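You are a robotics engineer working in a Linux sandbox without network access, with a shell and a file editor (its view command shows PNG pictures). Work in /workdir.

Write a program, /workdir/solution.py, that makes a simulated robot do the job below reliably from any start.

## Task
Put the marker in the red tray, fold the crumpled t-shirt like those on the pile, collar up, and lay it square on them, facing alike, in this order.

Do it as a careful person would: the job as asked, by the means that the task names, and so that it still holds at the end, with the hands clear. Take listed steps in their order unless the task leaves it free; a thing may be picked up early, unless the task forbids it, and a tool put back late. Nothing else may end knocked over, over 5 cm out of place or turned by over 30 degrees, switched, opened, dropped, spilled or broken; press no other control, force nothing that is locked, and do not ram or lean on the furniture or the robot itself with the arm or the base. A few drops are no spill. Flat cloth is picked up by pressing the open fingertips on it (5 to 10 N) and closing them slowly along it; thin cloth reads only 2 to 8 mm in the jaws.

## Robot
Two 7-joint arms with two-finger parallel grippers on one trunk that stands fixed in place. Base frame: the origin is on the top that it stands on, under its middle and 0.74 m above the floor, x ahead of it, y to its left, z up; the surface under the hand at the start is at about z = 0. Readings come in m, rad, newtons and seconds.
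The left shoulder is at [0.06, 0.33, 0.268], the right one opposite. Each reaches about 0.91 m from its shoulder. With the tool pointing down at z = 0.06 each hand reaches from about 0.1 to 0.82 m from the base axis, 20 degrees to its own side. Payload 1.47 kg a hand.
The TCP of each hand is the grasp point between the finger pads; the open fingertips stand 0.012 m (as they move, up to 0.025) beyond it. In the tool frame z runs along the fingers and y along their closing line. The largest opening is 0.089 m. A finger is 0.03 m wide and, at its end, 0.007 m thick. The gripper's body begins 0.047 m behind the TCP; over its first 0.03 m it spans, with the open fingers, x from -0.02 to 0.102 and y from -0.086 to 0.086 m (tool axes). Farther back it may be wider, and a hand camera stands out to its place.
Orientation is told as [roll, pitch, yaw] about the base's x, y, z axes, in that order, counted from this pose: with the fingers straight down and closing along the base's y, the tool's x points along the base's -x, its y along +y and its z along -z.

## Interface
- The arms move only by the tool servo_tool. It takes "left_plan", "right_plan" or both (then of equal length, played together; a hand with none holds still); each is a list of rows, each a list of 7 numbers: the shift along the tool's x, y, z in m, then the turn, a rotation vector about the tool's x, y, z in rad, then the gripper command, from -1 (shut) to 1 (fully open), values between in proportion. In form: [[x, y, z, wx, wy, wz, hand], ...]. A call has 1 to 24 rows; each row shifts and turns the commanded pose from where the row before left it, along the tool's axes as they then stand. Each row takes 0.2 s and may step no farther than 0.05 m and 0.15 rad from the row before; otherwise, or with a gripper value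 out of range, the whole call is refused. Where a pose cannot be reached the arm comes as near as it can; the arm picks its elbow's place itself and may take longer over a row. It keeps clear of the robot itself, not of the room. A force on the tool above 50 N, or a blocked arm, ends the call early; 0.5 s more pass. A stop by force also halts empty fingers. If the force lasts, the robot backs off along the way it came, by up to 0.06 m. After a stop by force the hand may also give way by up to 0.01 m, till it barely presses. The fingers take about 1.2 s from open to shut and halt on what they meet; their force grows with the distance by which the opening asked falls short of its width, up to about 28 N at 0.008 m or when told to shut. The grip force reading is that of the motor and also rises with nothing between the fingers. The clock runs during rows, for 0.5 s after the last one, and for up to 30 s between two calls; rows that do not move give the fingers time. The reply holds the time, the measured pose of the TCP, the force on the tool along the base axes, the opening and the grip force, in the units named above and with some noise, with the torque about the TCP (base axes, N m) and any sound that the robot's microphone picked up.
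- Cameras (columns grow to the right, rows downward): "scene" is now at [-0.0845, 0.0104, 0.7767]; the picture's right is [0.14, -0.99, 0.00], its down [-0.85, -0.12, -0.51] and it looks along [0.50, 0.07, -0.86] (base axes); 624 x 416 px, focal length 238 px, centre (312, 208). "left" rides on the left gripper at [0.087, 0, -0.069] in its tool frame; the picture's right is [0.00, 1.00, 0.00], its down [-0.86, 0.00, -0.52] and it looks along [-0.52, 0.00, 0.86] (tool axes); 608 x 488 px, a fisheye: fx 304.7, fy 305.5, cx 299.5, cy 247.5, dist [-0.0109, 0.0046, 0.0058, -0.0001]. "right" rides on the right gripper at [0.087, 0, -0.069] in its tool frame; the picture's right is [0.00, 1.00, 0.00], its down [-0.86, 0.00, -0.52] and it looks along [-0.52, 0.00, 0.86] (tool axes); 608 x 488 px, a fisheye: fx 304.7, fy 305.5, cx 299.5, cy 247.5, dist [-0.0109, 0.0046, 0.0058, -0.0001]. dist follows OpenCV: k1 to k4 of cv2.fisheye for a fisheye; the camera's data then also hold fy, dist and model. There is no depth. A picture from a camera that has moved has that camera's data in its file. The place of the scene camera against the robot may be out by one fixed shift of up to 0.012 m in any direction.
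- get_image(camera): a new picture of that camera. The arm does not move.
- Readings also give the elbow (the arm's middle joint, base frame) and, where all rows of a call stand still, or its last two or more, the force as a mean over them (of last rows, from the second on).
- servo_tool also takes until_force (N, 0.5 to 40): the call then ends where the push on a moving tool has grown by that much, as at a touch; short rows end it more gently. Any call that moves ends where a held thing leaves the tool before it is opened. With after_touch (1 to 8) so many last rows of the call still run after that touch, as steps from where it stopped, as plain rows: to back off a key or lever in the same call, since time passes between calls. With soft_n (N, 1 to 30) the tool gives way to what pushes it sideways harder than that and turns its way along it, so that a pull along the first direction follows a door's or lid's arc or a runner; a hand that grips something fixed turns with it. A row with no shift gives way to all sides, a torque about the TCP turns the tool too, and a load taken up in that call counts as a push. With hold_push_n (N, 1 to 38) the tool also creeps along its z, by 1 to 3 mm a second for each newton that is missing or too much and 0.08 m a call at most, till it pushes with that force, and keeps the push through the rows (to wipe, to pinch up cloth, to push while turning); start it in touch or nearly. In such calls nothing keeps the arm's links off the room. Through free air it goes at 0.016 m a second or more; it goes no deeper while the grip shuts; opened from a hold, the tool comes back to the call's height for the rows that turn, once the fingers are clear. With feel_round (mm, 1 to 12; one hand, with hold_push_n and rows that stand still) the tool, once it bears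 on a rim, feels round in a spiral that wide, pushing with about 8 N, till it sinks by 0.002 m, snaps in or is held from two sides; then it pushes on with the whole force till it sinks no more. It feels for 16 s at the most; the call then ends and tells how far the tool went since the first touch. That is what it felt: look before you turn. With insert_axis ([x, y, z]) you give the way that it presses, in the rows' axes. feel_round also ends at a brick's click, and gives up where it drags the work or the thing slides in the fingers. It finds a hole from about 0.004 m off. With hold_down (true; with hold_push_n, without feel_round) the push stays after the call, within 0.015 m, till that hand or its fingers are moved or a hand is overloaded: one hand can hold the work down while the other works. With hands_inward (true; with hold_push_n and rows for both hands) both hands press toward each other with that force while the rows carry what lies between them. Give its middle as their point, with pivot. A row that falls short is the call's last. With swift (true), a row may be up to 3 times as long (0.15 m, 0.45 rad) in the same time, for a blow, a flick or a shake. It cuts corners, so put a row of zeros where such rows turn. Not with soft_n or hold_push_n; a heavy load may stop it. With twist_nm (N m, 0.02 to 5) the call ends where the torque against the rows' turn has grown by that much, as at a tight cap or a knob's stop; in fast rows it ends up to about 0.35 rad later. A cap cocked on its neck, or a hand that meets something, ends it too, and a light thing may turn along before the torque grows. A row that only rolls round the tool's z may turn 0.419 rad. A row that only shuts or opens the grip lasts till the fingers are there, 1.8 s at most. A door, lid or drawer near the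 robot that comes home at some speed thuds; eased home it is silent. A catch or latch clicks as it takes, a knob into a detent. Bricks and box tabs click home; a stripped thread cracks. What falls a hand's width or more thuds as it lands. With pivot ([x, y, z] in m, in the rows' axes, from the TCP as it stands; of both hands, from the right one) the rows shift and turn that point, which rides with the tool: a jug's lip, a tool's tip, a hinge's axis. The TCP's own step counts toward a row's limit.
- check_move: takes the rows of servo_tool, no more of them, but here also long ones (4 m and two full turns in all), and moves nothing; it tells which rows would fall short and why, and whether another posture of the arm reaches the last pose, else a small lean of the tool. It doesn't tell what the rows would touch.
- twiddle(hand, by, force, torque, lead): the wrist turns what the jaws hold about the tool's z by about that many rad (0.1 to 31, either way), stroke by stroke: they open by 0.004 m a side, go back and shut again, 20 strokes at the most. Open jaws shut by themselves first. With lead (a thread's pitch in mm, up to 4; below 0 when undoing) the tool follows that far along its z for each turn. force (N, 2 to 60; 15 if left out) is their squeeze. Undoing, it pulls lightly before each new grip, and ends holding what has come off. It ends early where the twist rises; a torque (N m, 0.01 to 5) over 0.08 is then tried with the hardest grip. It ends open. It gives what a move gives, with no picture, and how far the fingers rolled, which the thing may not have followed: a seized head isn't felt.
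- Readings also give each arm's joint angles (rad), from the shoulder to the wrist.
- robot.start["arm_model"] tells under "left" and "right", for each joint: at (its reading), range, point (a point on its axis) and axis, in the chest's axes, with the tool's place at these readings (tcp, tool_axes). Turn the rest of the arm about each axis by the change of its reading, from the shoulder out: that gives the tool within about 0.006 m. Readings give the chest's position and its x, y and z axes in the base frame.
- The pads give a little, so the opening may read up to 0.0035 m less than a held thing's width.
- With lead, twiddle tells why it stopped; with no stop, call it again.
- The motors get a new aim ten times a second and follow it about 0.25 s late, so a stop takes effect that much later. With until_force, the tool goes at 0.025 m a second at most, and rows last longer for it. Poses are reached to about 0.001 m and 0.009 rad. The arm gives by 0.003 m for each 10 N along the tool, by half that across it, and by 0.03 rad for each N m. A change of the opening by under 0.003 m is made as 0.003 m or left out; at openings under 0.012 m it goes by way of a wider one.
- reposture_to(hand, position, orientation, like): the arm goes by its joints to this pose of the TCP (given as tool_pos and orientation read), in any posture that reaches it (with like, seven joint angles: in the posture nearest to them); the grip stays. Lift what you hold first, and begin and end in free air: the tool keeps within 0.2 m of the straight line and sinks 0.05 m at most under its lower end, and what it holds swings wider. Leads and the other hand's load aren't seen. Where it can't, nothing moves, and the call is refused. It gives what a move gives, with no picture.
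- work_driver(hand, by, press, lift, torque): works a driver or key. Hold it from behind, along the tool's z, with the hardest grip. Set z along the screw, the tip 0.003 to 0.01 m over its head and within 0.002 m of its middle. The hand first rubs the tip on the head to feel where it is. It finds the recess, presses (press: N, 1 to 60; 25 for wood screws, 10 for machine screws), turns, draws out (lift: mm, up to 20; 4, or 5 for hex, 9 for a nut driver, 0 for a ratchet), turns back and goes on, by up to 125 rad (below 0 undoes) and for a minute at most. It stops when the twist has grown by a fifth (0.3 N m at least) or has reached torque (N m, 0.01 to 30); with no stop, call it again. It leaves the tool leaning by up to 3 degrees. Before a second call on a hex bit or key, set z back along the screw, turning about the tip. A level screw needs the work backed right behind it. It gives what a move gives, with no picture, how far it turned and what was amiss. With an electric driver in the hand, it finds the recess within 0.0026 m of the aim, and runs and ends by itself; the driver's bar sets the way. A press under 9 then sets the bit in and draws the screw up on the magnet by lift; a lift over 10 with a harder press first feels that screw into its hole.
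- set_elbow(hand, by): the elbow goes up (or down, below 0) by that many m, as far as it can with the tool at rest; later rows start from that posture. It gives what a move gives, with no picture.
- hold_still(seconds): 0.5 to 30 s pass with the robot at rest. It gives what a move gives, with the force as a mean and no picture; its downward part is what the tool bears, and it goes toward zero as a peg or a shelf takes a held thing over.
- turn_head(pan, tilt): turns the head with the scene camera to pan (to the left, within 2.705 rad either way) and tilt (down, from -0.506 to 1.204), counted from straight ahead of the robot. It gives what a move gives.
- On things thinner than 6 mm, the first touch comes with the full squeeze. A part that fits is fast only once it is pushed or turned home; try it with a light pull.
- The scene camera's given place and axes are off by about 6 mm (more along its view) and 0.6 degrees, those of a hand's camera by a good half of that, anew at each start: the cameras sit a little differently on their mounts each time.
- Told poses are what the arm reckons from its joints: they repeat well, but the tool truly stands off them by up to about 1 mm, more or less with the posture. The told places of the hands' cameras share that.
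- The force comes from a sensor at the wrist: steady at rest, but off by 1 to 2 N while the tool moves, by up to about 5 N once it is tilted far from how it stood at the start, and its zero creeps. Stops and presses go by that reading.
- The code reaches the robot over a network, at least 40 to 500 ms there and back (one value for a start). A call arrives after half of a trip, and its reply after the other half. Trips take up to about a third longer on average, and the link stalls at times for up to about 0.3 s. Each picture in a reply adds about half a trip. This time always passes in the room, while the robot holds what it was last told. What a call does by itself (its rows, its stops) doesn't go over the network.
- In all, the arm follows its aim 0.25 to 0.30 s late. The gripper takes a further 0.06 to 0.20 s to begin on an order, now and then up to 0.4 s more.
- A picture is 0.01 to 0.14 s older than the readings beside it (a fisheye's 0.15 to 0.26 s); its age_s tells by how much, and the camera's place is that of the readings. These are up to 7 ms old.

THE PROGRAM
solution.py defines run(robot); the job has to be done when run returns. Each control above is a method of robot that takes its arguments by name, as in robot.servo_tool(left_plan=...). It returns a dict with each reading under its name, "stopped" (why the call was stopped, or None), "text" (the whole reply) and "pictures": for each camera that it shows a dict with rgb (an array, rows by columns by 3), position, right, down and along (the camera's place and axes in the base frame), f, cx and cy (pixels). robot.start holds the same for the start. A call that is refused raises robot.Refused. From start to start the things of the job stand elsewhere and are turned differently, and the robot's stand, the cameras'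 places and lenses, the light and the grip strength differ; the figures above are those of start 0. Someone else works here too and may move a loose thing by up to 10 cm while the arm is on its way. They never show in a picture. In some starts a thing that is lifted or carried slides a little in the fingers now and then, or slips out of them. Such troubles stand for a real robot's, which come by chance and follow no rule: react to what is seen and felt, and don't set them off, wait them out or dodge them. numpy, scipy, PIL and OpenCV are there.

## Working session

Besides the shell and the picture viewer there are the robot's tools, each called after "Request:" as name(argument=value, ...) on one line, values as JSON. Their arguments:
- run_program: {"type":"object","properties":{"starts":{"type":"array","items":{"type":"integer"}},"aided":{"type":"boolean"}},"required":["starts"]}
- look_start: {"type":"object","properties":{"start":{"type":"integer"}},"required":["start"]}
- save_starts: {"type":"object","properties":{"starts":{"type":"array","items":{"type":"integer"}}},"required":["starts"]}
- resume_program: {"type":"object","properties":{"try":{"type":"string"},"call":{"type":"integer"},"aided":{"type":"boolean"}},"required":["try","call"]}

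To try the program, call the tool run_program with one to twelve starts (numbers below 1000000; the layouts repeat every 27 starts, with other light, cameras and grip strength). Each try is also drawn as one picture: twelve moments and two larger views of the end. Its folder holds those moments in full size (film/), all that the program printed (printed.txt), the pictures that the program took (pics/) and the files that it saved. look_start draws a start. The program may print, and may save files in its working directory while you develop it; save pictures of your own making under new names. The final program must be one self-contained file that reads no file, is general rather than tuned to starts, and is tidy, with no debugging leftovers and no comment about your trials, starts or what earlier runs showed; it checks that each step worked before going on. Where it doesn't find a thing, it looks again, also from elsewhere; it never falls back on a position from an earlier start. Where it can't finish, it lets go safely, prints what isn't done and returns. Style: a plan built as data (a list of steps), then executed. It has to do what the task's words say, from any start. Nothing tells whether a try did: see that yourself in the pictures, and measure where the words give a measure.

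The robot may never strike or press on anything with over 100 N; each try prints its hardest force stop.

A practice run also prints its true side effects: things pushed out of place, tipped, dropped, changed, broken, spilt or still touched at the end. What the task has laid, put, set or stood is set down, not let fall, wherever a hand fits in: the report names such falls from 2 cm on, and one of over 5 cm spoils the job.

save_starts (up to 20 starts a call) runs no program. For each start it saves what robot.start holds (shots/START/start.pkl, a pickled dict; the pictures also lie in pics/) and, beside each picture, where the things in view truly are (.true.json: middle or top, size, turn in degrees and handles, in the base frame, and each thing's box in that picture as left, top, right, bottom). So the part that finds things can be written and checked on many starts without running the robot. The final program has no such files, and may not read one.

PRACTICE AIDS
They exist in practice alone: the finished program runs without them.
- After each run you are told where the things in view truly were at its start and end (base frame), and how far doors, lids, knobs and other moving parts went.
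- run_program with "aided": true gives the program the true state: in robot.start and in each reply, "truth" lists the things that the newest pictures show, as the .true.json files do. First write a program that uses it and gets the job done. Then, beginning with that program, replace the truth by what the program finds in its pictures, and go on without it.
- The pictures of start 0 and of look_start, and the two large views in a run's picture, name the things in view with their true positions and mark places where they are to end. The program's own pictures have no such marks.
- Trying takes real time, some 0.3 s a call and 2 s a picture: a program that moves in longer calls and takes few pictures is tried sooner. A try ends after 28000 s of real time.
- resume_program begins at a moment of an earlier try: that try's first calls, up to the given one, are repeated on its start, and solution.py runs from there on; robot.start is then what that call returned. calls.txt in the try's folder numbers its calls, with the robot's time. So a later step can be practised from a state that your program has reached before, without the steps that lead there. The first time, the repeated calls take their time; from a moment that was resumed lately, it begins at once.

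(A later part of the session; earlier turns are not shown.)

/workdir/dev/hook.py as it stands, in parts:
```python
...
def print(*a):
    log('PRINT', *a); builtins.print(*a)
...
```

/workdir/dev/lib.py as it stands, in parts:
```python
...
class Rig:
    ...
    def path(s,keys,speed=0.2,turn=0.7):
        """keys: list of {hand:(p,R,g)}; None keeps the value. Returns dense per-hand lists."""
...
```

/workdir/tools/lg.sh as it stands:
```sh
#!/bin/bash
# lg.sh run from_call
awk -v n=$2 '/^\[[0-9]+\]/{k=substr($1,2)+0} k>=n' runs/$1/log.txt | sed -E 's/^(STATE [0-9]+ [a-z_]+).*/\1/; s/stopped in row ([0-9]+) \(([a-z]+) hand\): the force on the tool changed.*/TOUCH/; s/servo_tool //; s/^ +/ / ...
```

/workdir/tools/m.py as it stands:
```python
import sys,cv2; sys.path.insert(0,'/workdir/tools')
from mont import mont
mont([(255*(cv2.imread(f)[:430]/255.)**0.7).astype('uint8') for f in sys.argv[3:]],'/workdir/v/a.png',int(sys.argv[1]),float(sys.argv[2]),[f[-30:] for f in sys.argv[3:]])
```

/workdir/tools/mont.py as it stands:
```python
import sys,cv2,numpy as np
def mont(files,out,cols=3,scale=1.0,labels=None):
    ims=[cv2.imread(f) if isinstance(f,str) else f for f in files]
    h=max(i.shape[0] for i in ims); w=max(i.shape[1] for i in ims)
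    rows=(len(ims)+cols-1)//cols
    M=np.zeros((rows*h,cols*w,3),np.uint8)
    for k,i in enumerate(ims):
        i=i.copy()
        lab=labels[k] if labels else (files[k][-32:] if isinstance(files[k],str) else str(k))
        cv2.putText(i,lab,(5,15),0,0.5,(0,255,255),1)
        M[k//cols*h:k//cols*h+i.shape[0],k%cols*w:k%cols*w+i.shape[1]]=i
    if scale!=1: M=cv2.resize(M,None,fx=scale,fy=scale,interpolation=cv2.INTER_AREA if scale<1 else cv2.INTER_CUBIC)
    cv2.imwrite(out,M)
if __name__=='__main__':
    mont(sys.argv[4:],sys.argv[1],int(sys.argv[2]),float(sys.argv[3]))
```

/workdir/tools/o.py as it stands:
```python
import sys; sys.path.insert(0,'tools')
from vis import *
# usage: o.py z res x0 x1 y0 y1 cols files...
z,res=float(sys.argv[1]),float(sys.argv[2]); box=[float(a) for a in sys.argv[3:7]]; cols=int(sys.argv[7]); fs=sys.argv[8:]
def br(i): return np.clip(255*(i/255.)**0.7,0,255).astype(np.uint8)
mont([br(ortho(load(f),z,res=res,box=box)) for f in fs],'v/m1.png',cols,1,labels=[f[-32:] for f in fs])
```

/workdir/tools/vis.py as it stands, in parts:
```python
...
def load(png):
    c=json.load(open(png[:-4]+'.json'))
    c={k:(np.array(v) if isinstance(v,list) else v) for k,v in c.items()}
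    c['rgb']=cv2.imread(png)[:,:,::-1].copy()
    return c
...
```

Request:
resume_program(try="020_start14", call=75, aided=true)

```text
start 14: the program ran to its end; ended at 208 s after 28 calls; force stops 0; side effects: shirt pile was pushed out of place; picture: runs/022_start14/film.png
truly, at the start (base frame, m): marker middle [0.521, 0.473, 0.01], turned 78.0 degrees; red tray top [0.343, -0.26, 0.004], turned 91.0 degrees; blue work t-shirt middle [0.352, 0.154, 0.02], its own corners (two of the hem, then the upper outer ends) [[0.428, -0.099, 0.01], [0.367, 0.095, 0.001], [0.333, 0.195, 0.02], [0.362, -0.111, 0.006]], the middle of its top edge [0.324, 0.108, 0.002], 25% lying open; red tray middle [0.343, -0.26, 0.013], turned 91.0 degrees; folded blue t-shirt middle [0.277, 0.589, 0.029], turned 91.0 degrees; folded blue t-shirt middle [0.271, 0.583, 0.01], turned 89.0 degrees
truly, at the end (base frame, m): marker middle [0.34, -0.264, 0.014], turned -179.0 degrees; red tray top [0.343, -0.26, 0.004], turned 91.0 degrees; blue work t-shirt middle [0.396, 0.379, 0.053], its own corners (two of the hem, then the upper outer ends) [[0.242, 0.343, 0.05], [0.245, 0.43, 0.046], [0.319, 0.433, 0.052], [0.323, 0.306, 0.048]], the middle of its top edge [0.224, 0.395, 0.041], 29% lying open; folded blue t-shirt middle [0.372, 0.38, 0.029], turned 91.0 degrees; folded blue t-shirt middle [0.366, 0.376, 0.01], turned 89.0 degrees
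pile [0.38 0.38] 0.0 0.3400000000000003 0.27200000000000024
ends [0.156 0.158 0.162 0.172 0.173 0.165 0.158 0.155 0.153 0.151 0.148 0.148 0.146 0.146 0.146 0.148 0.15  0.15  0.153 0.159 0.161 0.157 0.159] [0.181 0.182 0.183 0.184 0.184 0.184 0.184 0.185 0.186 0.186 0.187 0.185 0.185 0.185 0.185 0.183 0.183 0.183 0.181 0.182 0.182 0.182 0.182] [-0.13    0.0026]
packet [0.3372 0.0162] -79.1917413979559 0.34840000000000004 0.27190000000000003
print [ 0.3422 -0.0461] -81.06028185362595 0.1759734956595375 [-0.0624  0.0047] [ 0.0242 -0.2141]
ease 0.45030839297745184
ease -0.1996908315913399
Traceback (most recent call last):
  File "solution.py", line 1087, in run
    snapshot(job, spy, step.__name__); step(job)
                                       ~~~~^^^^^
  File "solution.py", line 989, in look_at_pile
    raise Trouble("the pile is not where it should be")
<run_path>.Trouble: the pile is not where it should be
```

```bash
cd /workdir && tools/lg.sh 022_start14 85; R=runs/022_start14; ls $R/c*.png; python3 tools/m.py 3 0.85 $(ls $R/c*scene.png) $(ls $R/c*left.png | tail -1)
```

```text
[85] rows=16 t=176.6 real=35 
 l [0.466,-0.1234,0.0645] [0.0,0.0,-169.0] F [0.1,-0.1,0.2] w 0.0396 E 0.271
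 r [0.2683,-0.162,0.065] [0.0,-0.0,-169.0] F [0.2,-0.1,0.0] w 0.0407 E 0.0009
[86] rows=3 t=178.9 real=69 TOUCH
 l [0.4664,-0.1239,0.034] [-0.0,0.0,-169.0] F [-0.6,0.1,3.2] w 0.04 E 0.2768
[87] rows=3 t=181.3 real=108 TOUCH
 r [0.2691,-0.1617,0.0325] [0.0,-0.0,-169.0] F [0.4,-0.5,2.8] w 0.0407 E 0.0409
[88] rows=2 t=182.8 real=138 
 l [0.4668,-0.1247,0.0365] [-0.0,0.0,-169.0] F [-1.7,1.2,7.3] w 0.0056 E 0.2768
 r [0.2705,-0.1596,0.0347] [0.0,0.0,-169.0] F [0.5,1.6,9.2] w 0.006 E 0.0392
[89] pic c089_scene 0.034
 TRUTH {'top_z': 0.039,'own_corners': [[0.257,0.13,0.007],[0.374,0.148,0.01],[0.432,0.062,0.029],[0.283,0.039,0.011]],'neck': [0.306,0.166,0.002]}
[90] rows=14 t=186.4 real=223 
 l [0.4238,0.1135,0.4336] [0.0,-0.0,-169.0] F [-1.7,-0.1,-0.9] w 0.0052 E 0.0619
 r [0.2207,0.0745,0.4335] [0.0,-0.0,-169.0] F [1.2,0.4,-0.7] w 0.0052 E 0.0581
[91] pic c091_scene 0.032
 TRUTH {'top_z': 0.425,'own_corners': [[0.271,0.086,0.092],[0.382,0.121,0.09],[0.39,0.116,0.176],[0.249,0.084,0.18]],'neck': [0.33,0.143,0.09]}
STATE 91 lay_packet
[92] rows=16 t=190.3 real=323 
 l [0.1731,0.4941,0.4163] [-20.0,-26.0,-85.0] F [-1.0,-1.9,-0.6] w 0.0048 E -0.0011
 r [0.1638,0.2735,0.4181] [3.0,13.0,-90.0] F [-0.7,0.7,-0.5] w 0.0048 E 0.1299
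[93] pic c093_scene 0.04
 TRUTH {'top_z': 0.419,'own_corners': [[0.177,0.345,0.08],[0.152,0.415,0.083],[0.158,0.426,0.167],[0.18,0.322,0.164]],'neck': [0.136,0.396,0.073]}
[94] rows=17 t=195.1 real=420 
 l [0.3743,0.4833,0.2216] [-0.0,-0.0,-90.0] F [-0.4,-0.9,-0.1] w 0.0048 E -0.002
 r [0.3717,0.2754,0.2207] [3.0,5.0,-90.0] F [-0.5,0.4,-0.4] w 0.0048 E 0.2121
[95] pic c095_scene 0.054
 TRUTH {'top_z': 0.212,'own_corners': [[0.162,0.351,0.015],[0.169,0.423,0.021],[0.217,0.433,0.062],[0.219,0.311,0.056]],'neck': [0.153,0.4,0.003]}
[96] rows=12 t=198.5 real=493 
 l [0.5422,0.4829,0.0885] [0.0,-0.0,-90.0] F [-1.0,-0.8,0.4] w 0.0048 E 0.1931
 r [0.5349,0.271,0.0861] [12.0,15.0,-88.0] F [-1.4,0.1,0.4] w 0.0048 E 0.2689
[97] pic c097_scene 0.048
 TRUTH {'top_z': 0.083,'own_corners': [[0.242,0.343,0.051],[0.244,0.43,0.046],[0.319,0.433,0.052],[0.323,0.306,0.048]],'neck': [0.224,0.395,0.041]}
PRINT ease 0.45030839297745184
[98] rows=1 t=199.5 real=519 
 l [0.5419,0.4813,0.0888] [0.0,-0.0,-90.0] F [-1.0,0.0,0.0] w 0.0048 E 0.1922
 r [0.5355,0.2736,0.0864] [12.0,15.0,-88.0] F [-1.4,-0.4,0.6] w 0.0048 E 0.2691
PRINT ease -0.1996908315913399
[99] rows=1 t=201.1 real=545 
 l [0.5417,0.4811,0.0884] [-0.0,-0.0,-90.0] F [-0.2,0.2,0.1] w 0.0496 E 0.1922
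 r [0.5354,0.2736,0.0867] [12.0,16.0,-88.0] F [-0.9,-0.5,0.8] w 0.0496 E 0.2689
[100] rows=19 t=205.5 real=574 
 l [0.3993,0.4412,0.4436] [-0.0,2.0,-180.0] F [-0.6,-0.9,0.4] w 0.0496 E 0.0051
 r [0.3772,-0.0292,0.4429] [-0.0,3.0,180.0] F [-0.2,-0.2,0.1] w 0.0496 E 0.0641
STATE 100 look_at_pile
[101] rows=3 t=207.5 real=576 
 l [0.4582,0.361,0.4438] [-0.0,4.0,-180.0] F [-0.1,0.0,-0.3] w 0.0496 E 0.038
[102] pic c102_left 0.208
 TRUTH {'top_z': 0.076,'own_corners': [[0.242,0.343,0.05],[0.245,0.43,0.046],[0.319,0.433,0.052],[0.323,0.306,0.048]],'neck': [0.224,0.395,0.041]}
[103] pic c103_right 0.168
PRINT Traceback (most recent call last):
 File "solution.py",line 1087,in run
 snapshot(job,spy,step.__name__); step(job)
 ~~~~^^^^^
 File "solution.py",line 989,in look_at_pile
 raise Trouble("the pile is not where it should be")
<run_path>.Trouble: the pile is not where it should be

runs/022_start14/c081_left.png
runs/022_start14/c082_right.png
runs/022_start14/c083_left.png
runs/022_start14/c084_right.png
runs/022_start14/c089_scene.png
runs/022_start14/c091_scene.png
runs/022_start14/c093_scene.png
runs/022_start14/c095_scene.png
runs/022_start14/c097_scene.png
runs/022_start14/c102_left.png
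runs/022_start14/c103_right.png
```

View /workdir/v/a.png

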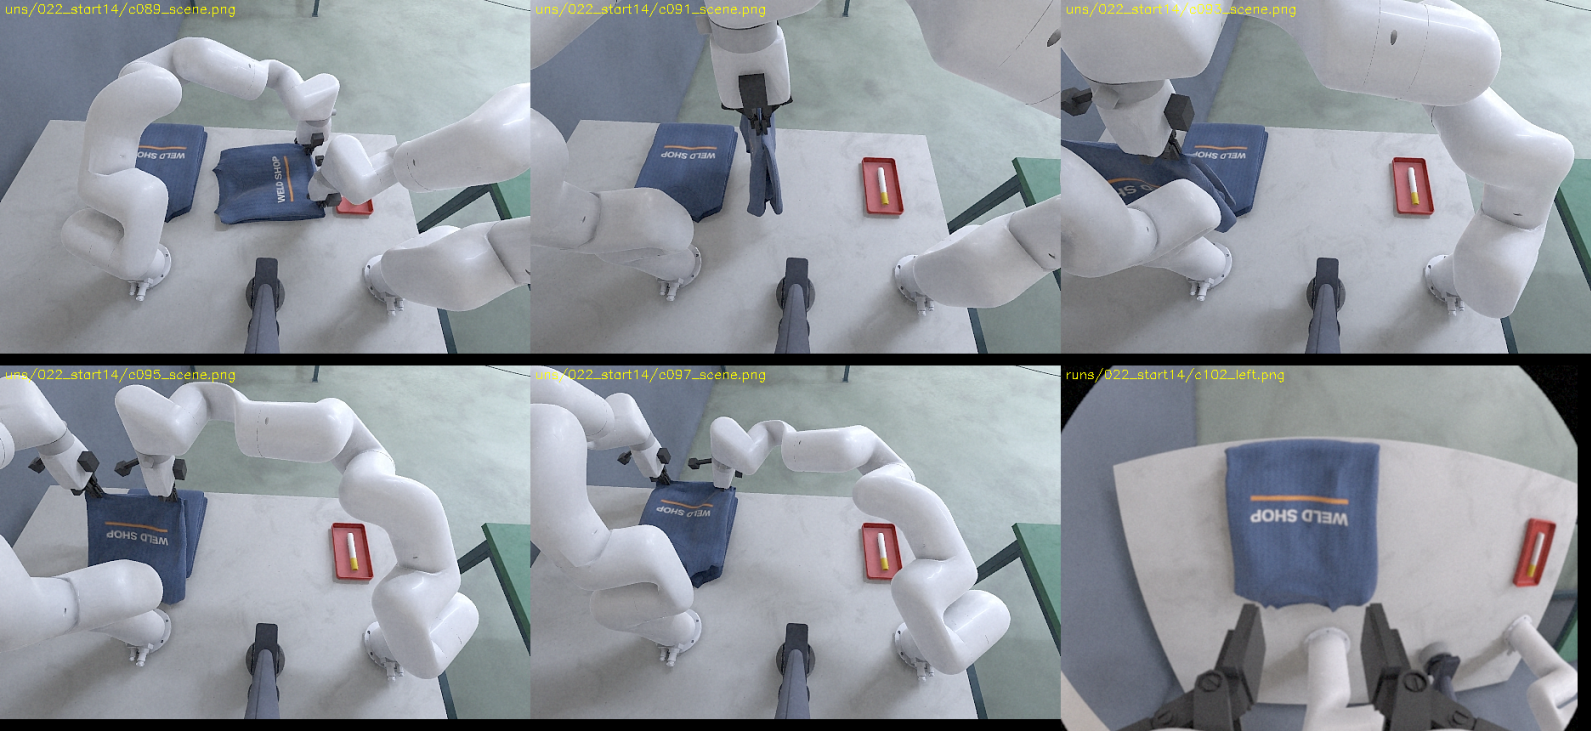

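```bash
cd /workdir && R=runs/022_start14; python3 tools/o.py 0.039 0.0007 0.16 0.62 0.18 0.58 2 $R/c081_left.png $R/c082_right.png && cp v/m1.png v/p0.png; python3 tools/o.py 0.055 0.0007 0.16 0.62 0.18 0.58 2 $R/c102_left.png $R/c103_right.png; python3 -c "
import cv2,numpy as np
cv2.imwrite('v/a.png',np.vstack([cv2.imread('v/p0.png'),cv2.imread('v/m1.png')]))"
```

```text
(no output)
```

View /workdir/v/a.png

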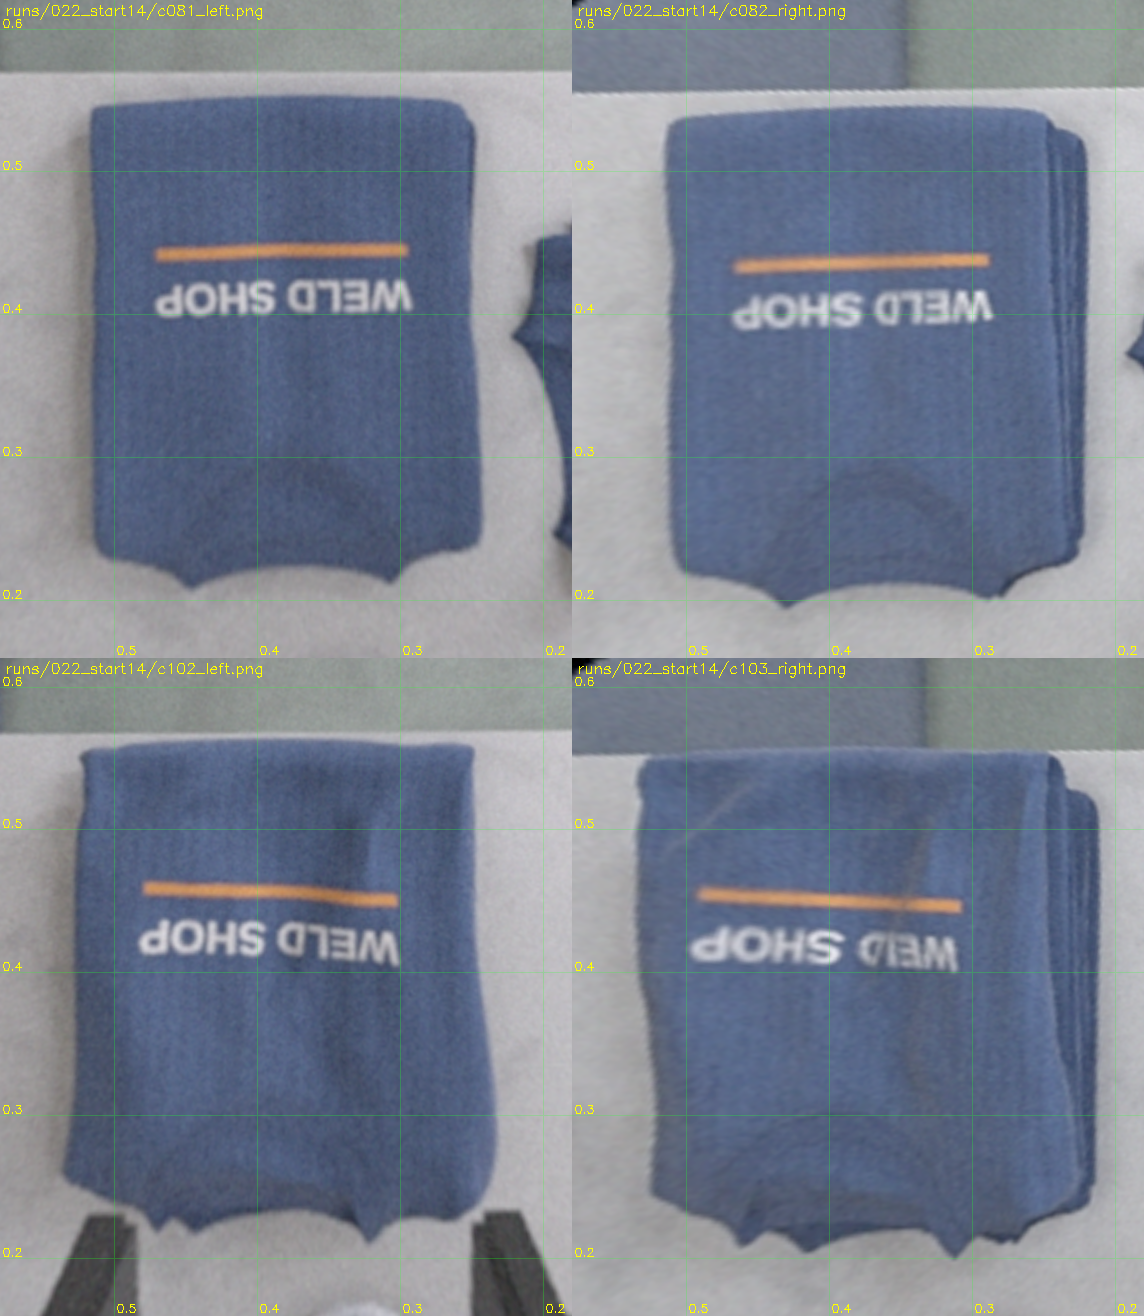

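```bash
cd /workdir && R=runs/022_start14; python3 -c "
import cv2,numpy as np
a=cv2.imread('$R/c103_right.png')[40:300,0:300]; b=cv2.imread('$R/c082_right.png')[40:300,100:500]; c=cv2.imread('$R/film/11_208s.png') if False else None
import glob
f=cv2.imread(sorted(glob.glob('$R/film/*'))[-1]); print(f.shape)
g=lambda i,s:(255*(cv2.resize(i,None,fx=s,fy=s,interpolation=cv2.INTER_CUBIC)/255.)**0.6).astype('uint8')
cv2.imwrite('v/a.png',np.hstack([g(a,2.4),g(b,2.4)]))"; python3 - <<'E'
import json
t=json.load(open('/workdir/shots/14/pics/000_scene.true.json')) if __import__('os').path.exists('/workdir/shots/14/pics/000_scene.true.json') else None
print(json.dumps(t)[:2500])
E
ls shots/14 shots/14/pics
```

```text
(400, 640, 3)
{"time_s": 0.0, "things": [{"name": "marker", "centre": [0.521, 0.473, 0.01], "size": [0.13, 0.021, 0.019], "yaw": 78.0, "tilt": 0, "foot_top_z": [0.0, 0.019], "box": [148, 148, 189, 163]}, {"name": "red tray", "top": [0.343, -0.26, 0.004], "size": [0.104, 0.194], "yaw": 91.0}, {"name": "blue work t-shirt", "centre": [0.352, 0.154, 0.02], "corners": [[0.448, -0.09, 0.011], [0.357, 0.422, 0.023], [0.322, 0.405, 0.025], [0.303, -0.067, 0.007]], "top_z": 0.055, "own_corners": [[0.428, -0.099, 0.01], [0.367, 0.095, 0.001], [0.333, 0.195, 0.02], [0.362, -0.111, 0.006]], "lies_open": 0.25, "neck": [0.324, 0.108, 0.002], "box": [167, 181, 362, 258]}, {"name": "red tray", "centre": [0.343, -0.26, 0.013], "size": [0.11, 0.2, 0.025], "yaw": 91.0, "tilt": 0, "foot_top_z": [0.0, 0.025], "box": [389, 185, 440, 253]}, {"name": "folded blue t-shirt", "centre": [0.277, 0.589, 0.029], "size": [0.286, 0.372, 0.02], "yaw": 91.0, "tilt": 0, "foot_top_z": [0.02, 0.039], "box": [26, 166, 164, 282]}, {"name": "folded blue t-shirt", "centre": [0.271, 0.583, 0.01], "size":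 [0.286, 0.372, 0.02], "yaw": 89.0, "tilt": 0, "foot_top_z": [0.0, 0.02], "box": [67, 176, 170, 287]}]}
shots/14:
pics
start.pkl

shots/14/pics:
000_left.json
000_left.png
000_left.true.json
000_right.json
000_right.png
000_right.true.json
000_scene.json
000_scene.png
000_scene.true.json
```

View /workdir/v/a.png

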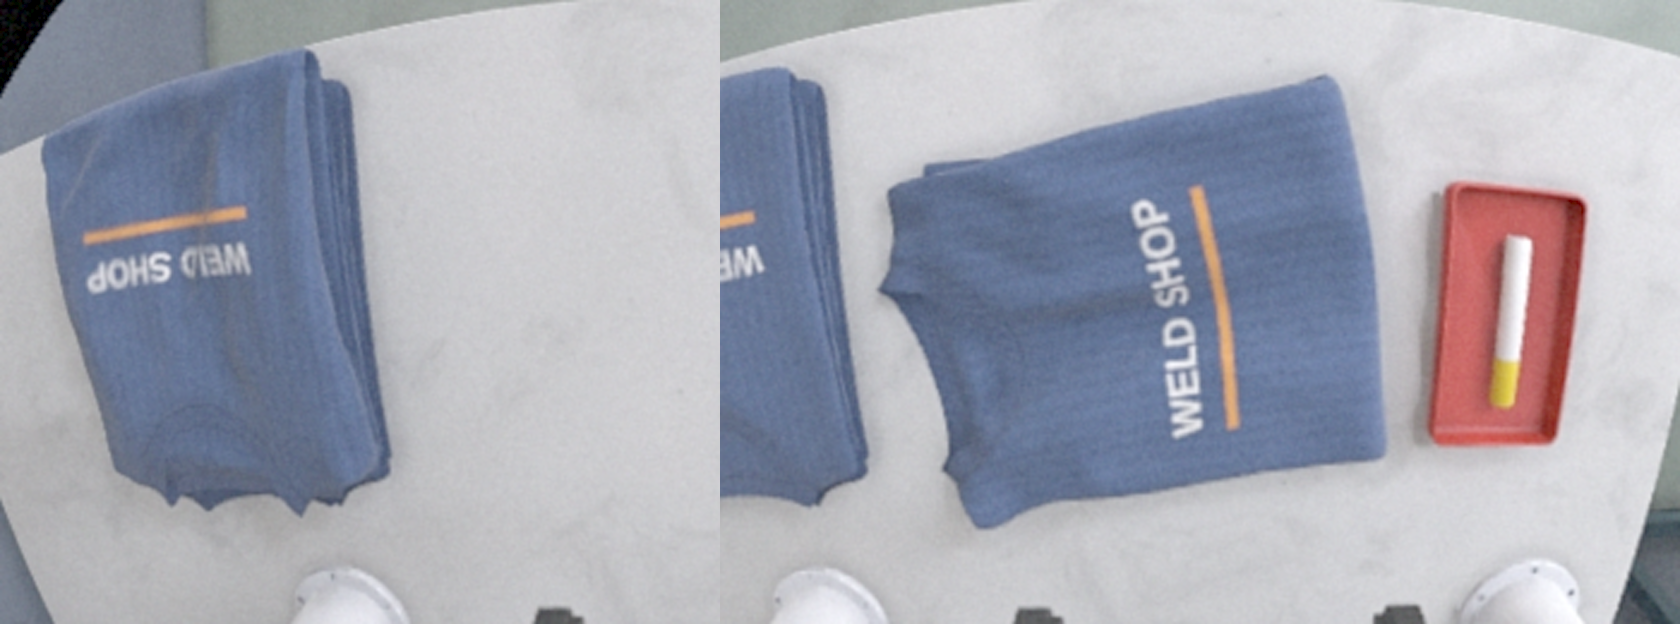

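```bash
cd /workdir && awk '/^STATE/{s=$3; printf "%s %s  %s\n",$2,s,last} /^\[[0-9]+\] .* real=/{match($0,/t=[0-9.]+ real=[0-9]+/); last=substr($0,RSTART,RLENGTH)}' runs/020_start14/log.txt; grep -A1 '^\[7[6-9]\]' runs/022_start14/log.txt | grep -o 'l \[.*' | cut -c1-200; grep -h PRINT runs/020_start14/log.txt runs/020_start6/log.txt runs/019_start4/log.txt | cut -c1-170; cat tools/mock.py tools/canned.py
```

```text
0 get_ready  
2 survey  t=6.2 real=5
4 pick_marker  t=6.2 real=5
11 put_marker  t=17.2 real=22
17 check_marker  t=28.5 real=37
18 take_heap  t=28.5 real=37
25 shake_out  t=49.2 real=173
32 take_hem  t=65.8 real=383
37 spread  t=76.1 real=496
45 fold_near_side  t=91.6 real=659
51 look_at_far_side  t=101.9 real=737
53 haul_in  t=101.9 real=737
53 fold_far_side  t=101.9 real=737
60 lift_shoulders  t=124.2 real=888
67 fold_in_half  t=144.2 real=1090
75 measure_packet  t=156.0 real=1201
77 lift_packet  t=156.0 real=1201
82 lay_packet  t=174.3 real=1393
88 look_at_pile  t=190.0 real=1515
l [0.2153, 0.7668, 0.0633] [0.0, 0.0, 91.0] F [-0.4, -0.3, -0.1] w 0.0888 q [-0.48, 0.34, -0.76, 2.24, 0.38, 0.69, -3.06] E 0.163
l [0.216, 0.7665, 0.0171] [0.0, 0.0, 91.0] F [-0.6, -0.3, 0.0] w 0.0888 q [-0.68, 0.42, -0.52, 2.26, 0.39, 0.55, -3.07] E 0.1679
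l [0.3205, 0.537, 0.0178] [0.0, -0.0, 91.0] F [-0.9, 1.0, 0.7] w 0.0888 q [-0.37, 0.04, -0.3, 2.74, 0.03, 0.36, -2.25] E 0.1131
l [0.3201, 0.5625, 0.1635] [-0.0, -0.0, 91.0] F [-0.4, 0.1, 0.5] w 0.0888 q [-0.42, -0.34, -0.3, 2.57, -0.13, 0.9, -2.18] E 0.0069
PRINT heap [ 0.3147 -0.044 ] 32.72757855140159 [0.3493 0.4061] 94.42140103967643
PRINT hem corner [0.4779 0.0906] -33.18968596833281 [0.4865 0.0797] 8.289996518170437 1.0
PRINT tension 0.65
PRINT near side [ 0.2624 -0.1601] 86.68058025218212 1.0
PRINT ease 0.49959906680324795
PRINT ease 0.19583576633750063
PRINT seam [0.252 0.254 0.253 0.253 0.254 0.253 0.251 0.25  0.25  0.249 0.248]
PRINT far side [ 0.2603 -0.1607] 85.66002794884095 1.0 [0.1415 0.1274]
PRINT short {'left': np.float64(-0.0024949407712644978), 'right': np.float64(0.06331797789877586)}
PRINT ease 0.02504704217635355
PRINT ease 0.02504704217635355
PRINT strip [ 0.2739 -0.1617] 85.80379178254354 [0.2755 0.2575] {'left': array([ 0.3873, -0.1149]), 'right': array([ 0.1681, -0.1028])}
PRINT hem [0.3135 0.1541] 98.0887531407716 0.9166666666666666
PRINT ease 0.4752610149648876
PRINT ease 0.39933666367041104
PRINT ends [0.141 0.145 0.149 0.176 0.163 0.163 0.157 0.155 0.151 0.149 0.148 0.146 0.146 0.146 0.148 0.148 0.148 0.15  0.154 0.16  0.162 0.157 0.158] [0.182 0.182 0.184 
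PRINT packet [0.337  0.0154] -79.01148802125414 0.3468 0.27215686274509804
PRINT print [ 0.342  -0.0461] -81.01994152690713 0.17530561869379213 [-0.0615  0.0047] [-0.0637 -0.0024]
PRINT ease 0.20038719943588523
PRINT ease 0.20038719943588523
PRINT Traceback (most recent call last):
PRINT heap [0.3612 0.0136] 31.130102354156 [0.3967 0.4364] 97.4616554983203
PRINT hem corner [0.5706 0.0511] -33.84037814821009 [0.578  0.0454] 10.659621852108819 1.0
PRINT tension 1.2
PRINT near side [ 0.2379 -0.0801] 84.13433370449329 1.0
PRINT ease 0.29472295939773097
PRINT ease 0.29472295939773097
PRINT seam [0.268 0.269 0.27  0.269 0.27  0.267 0.266 0.265 0.262 0.259 0.256]
PRINT far side [ 0.2394 -0.071 ] 82.03534790440068 1.0  
PRINT short {'left': np.float64(-0.03378127862547356), 'right': np.float64(0.0006619559005282549)}
PRINT ease -0.07461688096221494
PRINT ease -0.07461688096221494
PRINT strip [ 0.2463 -0.0719] 82.35365451585204 [0.2728 0.2794] {'left': array([ 0.3603, -0.0378]), 'right': array([ 0.1462, -0.003 ])}
PRINT hem [0.3233 0.231 ] 100.8299762447581 1.0
PRINT ease -0.002595451426274015
PRINT ease -0.002595451426274015
PRINT ends [0.156 0.166 0.179 0.174 0.171 0.168 0.166 0.165 0.165 0.163 0.165 0.165 0.167 0.169 0.171 0.175 0.181 0.182 0.176 0.17  0.167 0.162 0.16 ] [0.167 0.167 0.167 
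PRINT packet [0.3482 0.1087] -78.97852787899988 0.34640000000000004 0.2770454545454546
PRINT print [0.3653 0.0519] -83.29633805749961 0.17159875061083907 [-0.0584 -0.0103] [-0.0657 -0.0017]
PRINT ease 0.15023286332352928
PRINT ease 0.15023286332352928
PRINT on pile [0.3347 0.5073] 3.557067976652661 0.15252856110466184 pile [0.3316 0.637 ] 0.0
PRINT nudge [-0.0033  0.1102] [0.3246 0.6171] [0.3283 0.7472] 183.55706797665266
PRINT Traceback (most recent call last):
PRINT heap [ 0.213  -0.0422] 31.806792694435323 [0.2532 0.3875] 99.96837374635916
PRINT hem corner [0.3872 0.089 ] -35.48758834224703 [0.3958 0.0786] 6.548680376857514 1.0
PRINT tension 0.7
PRINT near side [ 0.2578 -0.0855] 87.2268888585193 1.0
PRINT ease 0.013716507560589402
PRINT ease 0.013716507560589402
PRINT far side [ 0.2581 -0.086 ] 87.25712136316456 1.0 [0.1425 0.101 ]
PRINT short {'left': np.float64(0.07336380968452208), 'right': np.float64(0.15288846474298046)}
PRINT ease 0.345173950005781
PRINT ease 0.345173950005781
PRINT seam [0.152 0.151 0.153 0.154 0.156 0.157 0.159 0.158 0.16  0.159 0.159]
PRINT hauled {'left': np.float64(0.11336380968452209), 'right': np.float64(0.12788846474298046)} {'left': array([0.3234, 0.5466]), 'right': array([ 0.3513, -0.0204])} [ 0
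PRINT ease 0.4093651930013281
PRINT ease 0.4287749858991136
PRINT strip [ 0.2757 -0.0868] 83.31154243270883 [0.2677 0.2508] {'left': array([ 0.3862, -0.0535]), 'right': array([ 0.1761, -0.0268])}
PRINT hem [-0.0223 -0.5197] -159.27197737866106 0.37209302325581395
PRINT 
import sys,os,pickle,inspect; sys.path.insert(0,'/workdir/tools'); sys.path.insert(0,'/workdir/dev')
import numpy as np, vis
from lib import Arm,MODEL,from_rpy,rpy,Rot
R5='/workdir/runs/005_start14/pics/'; R8='/workdir/runs/008_start14/pics/'
CANNED={'survey':{'left':R5+'005_left','right':R5+'004_right'},'pick_marker':{'left':R5+'005_left'},'put_marker':{'left':R5+'005_left','right':R5+'004_right'},
 'take_sleeve':{'right':R5+'004_right'},'take_hem':{'left':R5+'015_left'},None:{'left':R8+'049_left','right':R8+'050_right','scene':R8+'048_scene'}}
if os.path.exists('/workdir/tools/canned.py'): exec(open('/workdir/tools/canned.py').read())
def seg(a,b,c,d):
    t=np.linspace(0,1,9)[:,None]; P=a+t*(b-a); Q=c+t*(d-c)
    return np.linalg.norm(P[:,None]-Q[None],axis=2).min()
class Mock:
    class Refused(Exception): pass
    def __init__(s,state=None):
        s.start=pickle.load(open('/workdir/shots/14/start.pkl','rb')); s.t=0
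        s.arm={h:Arm(MODEL[h]) for h in MODEL}; s.p={h:np.array(s.start[h+'_tool_pos']) for h in MODEL}
        s.R={h:from_rpy(s.start[h+'_orientation']) for h in MODEL}; s.q={h:np.array(s.start[h+'_joint angles']) for h in MODEL}; s.w={h:0.089 for h in MODEL}
        if state:
            for h in MODEL:
                s.p[h],s.R[h]=G['tool_pose'](np.array(state[h][1])); s.w[h]=max(state[h][1][6],0.003); s.q[h]=s.arm[h].ik(s.p[h],s.R[h],[0,-0.4,0,1.9,0,1.5,0],300)[0]
            s.start=s.reply()
    def step(s): return [f.function for f in inspect.stack() if f.filename=='sol' and f.function not in('call','run')]
    def reply(s,stopped=None):
        r={'clock':s.t,'stopped':stopped}
        for h in MODEL: r.update({h+'_tool_pos':s.p[h].round(4).tolist(),h+'_orientation':rpy(s.R[h]).tolist(),h+'_gripper_width':s.w[h],h+'_contact_force':[0,0,0],h+'_joint angles':s.q[h].tolist(),h+'_finger_force':0})
        return r
    def reposture_to(s,hand,position,orientation,like):
        s.p[hand]=np.array(position); s.R[hand]=from_rpy(orientation); s.q[hand],e=s.arm[hand].ik(s.p[hand],s.R[hand],like,300); s.t+=4
        return s.reply()
    def links(s,h):
        c,C,P,A=s.arm[h].fk(s.q[h]); b=P[0]*[1,1,0]
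        return [(b,P[0],0.06),(P[0],P[3],0.06),(P[3],P[4],0.05),(P[4],P[6],0.05),(P[6],c-0.06*C[:,2],0.045),(c-0.07*C[:,2],c-0.07*C[:,2]+0.08*C[:,0],0.025),(c-0.06*C[:,2],c+0.02*C[:,2],0.02)]
    def servo_tool(s,until_force=None,**k):
        plans={h:k[h+'_plan'] for h in MODEL if h+'_plan' in k}; n=len(next(iter(plans.values()))); assert 1<=n<=24
        worst={}; gap=(1,); names=s.step()
        for i in range(n):
            for h,rows in plans.items():
                r=rows[i]; assert np.linalg.norm(r[:3])<=0.05 and np.linalg.norm(r[3:6])<=0.15,r
                s.p[h]=s.p[h]+s.R[h]@r[:3]; s.R[h]=s.R[h]@Rot.from_rotvec(r[3:6]).as_matrix()
                s.w[h]=max((r[6]+1)*0.0445,0.02 if any("marker" in x for x in names) else 0.006)
                s.q[h],e=s.arm[h].ik(s.p[h],s.R[h],s.q[h])
                if e>0.002: worst[h]=(round(e,3),s.p[h].round(2),s.q[h].round(2))
            for h in MODEL:
                ex=s.arm[h].fk(s.q[h])[2][2][0]
                if ex<-0.085: worst[h+' elbow']=min(worst.get(h+' elbow',0),round(float(ex),3))
            L,R=s.links('left'),s.links('right')
            gap=min([gap]+[(round(seg(a,b,c,d)-r1-r2,3),i1,i2) for i1,(a,b,r1) in enumerate(L) for i2,(c,d,r2) in enumerate(R)])
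        s.t+=0.2*n+0.6
        if worst or gap[0]<0.05: print('MOCK',names[-1],worst,gap)
        if until_force:
            for h in plans:
                if s.p[h][2]<0.028 and "push_pile" not in names: s.p[h][2]=0.028; s.t+=1.2; return s.reply('touch')
        return s.reply()
    def set_elbow(s,hand,by):
        import math
        d=s.p[hand][:2]-[0.06,0.33 if hand=='left' else -0.33]; q=s.q[hand].copy(); q[0]=math.atan2(d[1],d[0])*(-1 if hand=='left' else 1); q[2]=q[4]=0
        s.q[hand]=s.arm[hand].ik(s.p[hand],s.R[hand],q,200)[0]; return s.reply()
    def turn_head(s,**k): return s.reply()
    def hold_still(s,seconds): s.t+=seconds; return s.reply()
    def get_image(s,camera):
        f=None
        for name in s.step():
            f=f or CANNED.get(name,{}).get(camera)
        if isinstance(f,list): f=f.pop(0) if len(f)>1 else f[0]
        return {'pictures':{camera:vis.load((f or CANNED[None][camera])+'.png')}}
G={}; exec(compile(open('/workdir/solution.py').read(),'sol','exec'),G)
os.makedirs('/tmp/mock',exist_ok=True); os.chdir('/tmp/mock'); os.system('rm -f /tmp/mock/*')
G['STEPS']=[x for x in G['STEPS'] if x.__name__ not in ['check_marker']+sys.argv[1:]]

m=Mock(G['STATE'] and G['STATE'][1]); G['run'](m); print('time',m.t)
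RA='/workdir/runs/017_start14/'; S=os.environ.get('S','14'); R16='/workdir/runs/018_start%s/'%S
def both(a,b,R=RA): return {'left':R+'c%03d_left'%a,'right':R+'c%03d_right'%b}
n=51 if S=='4' else 52
CANNED.update({'survey':both(3,4,R16),'pick_marker':{'left':[R16+'c005_left',R16+'c007_left']},'put_marker':both(18,13,R16),'take_heap':both(21,20,R16),'take_hem':both(33,0,R16),
 'fold_near_side':both(0,46,R16),'look_at_far_side':both(n,n+1,R16),'haul_in':both(60,61,R16),'lift_shoulders':both(61,62,'/workdir/runs/018_start14/'),'fold_in_half':both(69,70),'measure_packet':both(74,75)})
```

```bash
cd /workdir && python3 - <<'E'
import json,glob
for s in range(27):
    seen={}
    for f in glob.glob('shots/%d/pics/*.true.json'%s):
        for t in json.load(open(f))['things']:
            if 'centre' in t: seen.setdefault(t['name'],t)
    g=lambda n:(seen[n]['centre'][:2],seen[n].get('yaw')) if n in seen else None
    print(s,'pile',g('folded blue t-shirt'),'tray',g('red tray'),'marker',g('marker'),'shirt',g('blue work t-shirt')[0])
E
```

```text
0 pile ([0.276, 0.589], 91.0) tray ([0.375, -0.202], 98.0) marker ([0.509, 0.446], 91.0) shirt [0.352, 0.154]
1 pile ([0.276, 0.589], 91.0) tray ([0.332, -0.269], 100.0) marker ([0.523, 0.511], 96.0) shirt [0.352, 0.154]
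2 pile ([0.277, 0.589], 91.0) tray ([0.376, -0.224], 92.0) marker ([0.511, 0.497], 103.0) shirt [0.352, 0.154]
3 pile ([0.276, 0.589], 91.0) tray ([0.299, -0.256], 89.0) marker ([0.532, 0.411], 82.0) shirt [0.352, 0.154]
4 pile ([0.177, 0.589], 91.0) tray ([0.245, -0.21], 81.0) marker ([0.407, 0.454], 76.0) shirt [0.252, 0.154]
5 pile ([0.177, 0.589], 91.0) tray ([0.27, -0.255], 104.0) marker ([0.418, 0.448], 79.0) shirt [0.252, 0.154]
6 pile None tray ([0.363, -0.19], 94.0) marker ([0.563, 0.412], 68.0) shirt [0.402, 0.204]
7 pile None tray ([0.455, -0.194], 125.0) marker ([0.548, 0.463], 94.0) shirt [0.402, 0.204]
8 pile ([0.327, 0.539], 91.0) tray ([0.474, -0.277], 89.0) marker ([0.555, 0.329], 90.0) shirt [0.402, 0.104]
9 pile ([0.276, 0.589], 91.0) tray ([0.364, -0.249], 74.0) marker ([0.515, 0.519], 107.0) shirt [0.352, 0.154]
10 pile ([0.176, 0.589], 91.0) tray ([0.311, -0.235], 85.0) marker ([0.41, 0.455], 79.0) shirt [0.252, 0.154]
11 pile ([0.276, 0.589], 91.0) tray ([0.333, -0.265], 109.0) marker ([0.496, 0.442], 92.0) shirt [0.352, 0.154]
12 pile None tray ([0.48, -0.209], 105.0) marker ([0.548, 0.505], 94.0) shirt [0.402, 0.204]
13 pile ([0.327, 0.639], 91.0) tray ([0.432, -0.213], 66.0) marker ([0.539, 0.406], 92.0) shirt [0.402, 0.204]
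14 pile ([0.277, 0.589], 91.0) tray ([0.343, -0.26], 91.0) marker ([0.521, 0.473], 78.0) shirt [0.352, 0.154]
15 pile ([0.277, 0.589], 91.0) tray ([0.408, -0.206], 76.0) marker ([0.528, 0.467], 92.0) shirt [0.352, 0.154]
16 pile ([0.277, 0.589], 91.0) tray ([0.39, -0.193], 89.0) marker ([0.531, 0.441], 84.0) shirt [0.352, 0.154]
17 pile ([0.327, 0.639], 91.0) tray ([0.444, -0.211], 104.0) marker ([0.542, 0.399], 76.0) shirt [0.402, 0.204]
18 pile None tray ([0.432, -0.218], 126.0) marker ([0.554, 0.395], 98.0) shirt [0.402, 0.204]
19 pile ([0.277, 0.589], 91.0) tray ([0.315, -0.262], 84.0) marker ([0.5, 0.439], 90.0) shirt [0.352, 0.154]
20 pile ([0.177, 0.589], 91.0) tray ([0.278, -0.213], 106.0) marker ([0.407, 0.469], 81.0) shirt [0.252, 0.154]
21 pile ([0.277, 0.589], 91.0) tray ([0.339, -0.233], 103.0) marker ([0.521, 0.525], 78.0) shirt [0.352, 0.154]
22 pile ([0.277, 0.589], 91.0) tray ([0.413, -0.202], 93.0) marker ([0.508, 0.386], 93.0) shirt [0.352, 0.154]
23 pile ([0.326, 0.539], 91.0) tray ([0.431, -0.305], 82.0) marker ([0.589, 0.327], 90.0) shirt [0.402, 0.104]
24 pile ([0.277, 0.589], 91.0) tray ([0.333, -0.267], 93.0) marker ([0.518, 0.44], 86.0) shirt [0.352, 0.154]
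25 pile ([0.276, 0.589], 91.0) tray ([0.307, -0.252], 103.0) marker ([0.51, 0.491], 93.0) shirt [0.352, 0.154]
26 pile ([0.327, 0.639], 91.0) tray ([0.37, -0.183], 74.0) marker ([0.576, 0.475], 94.0) shirt [0.402, 0.204]
```

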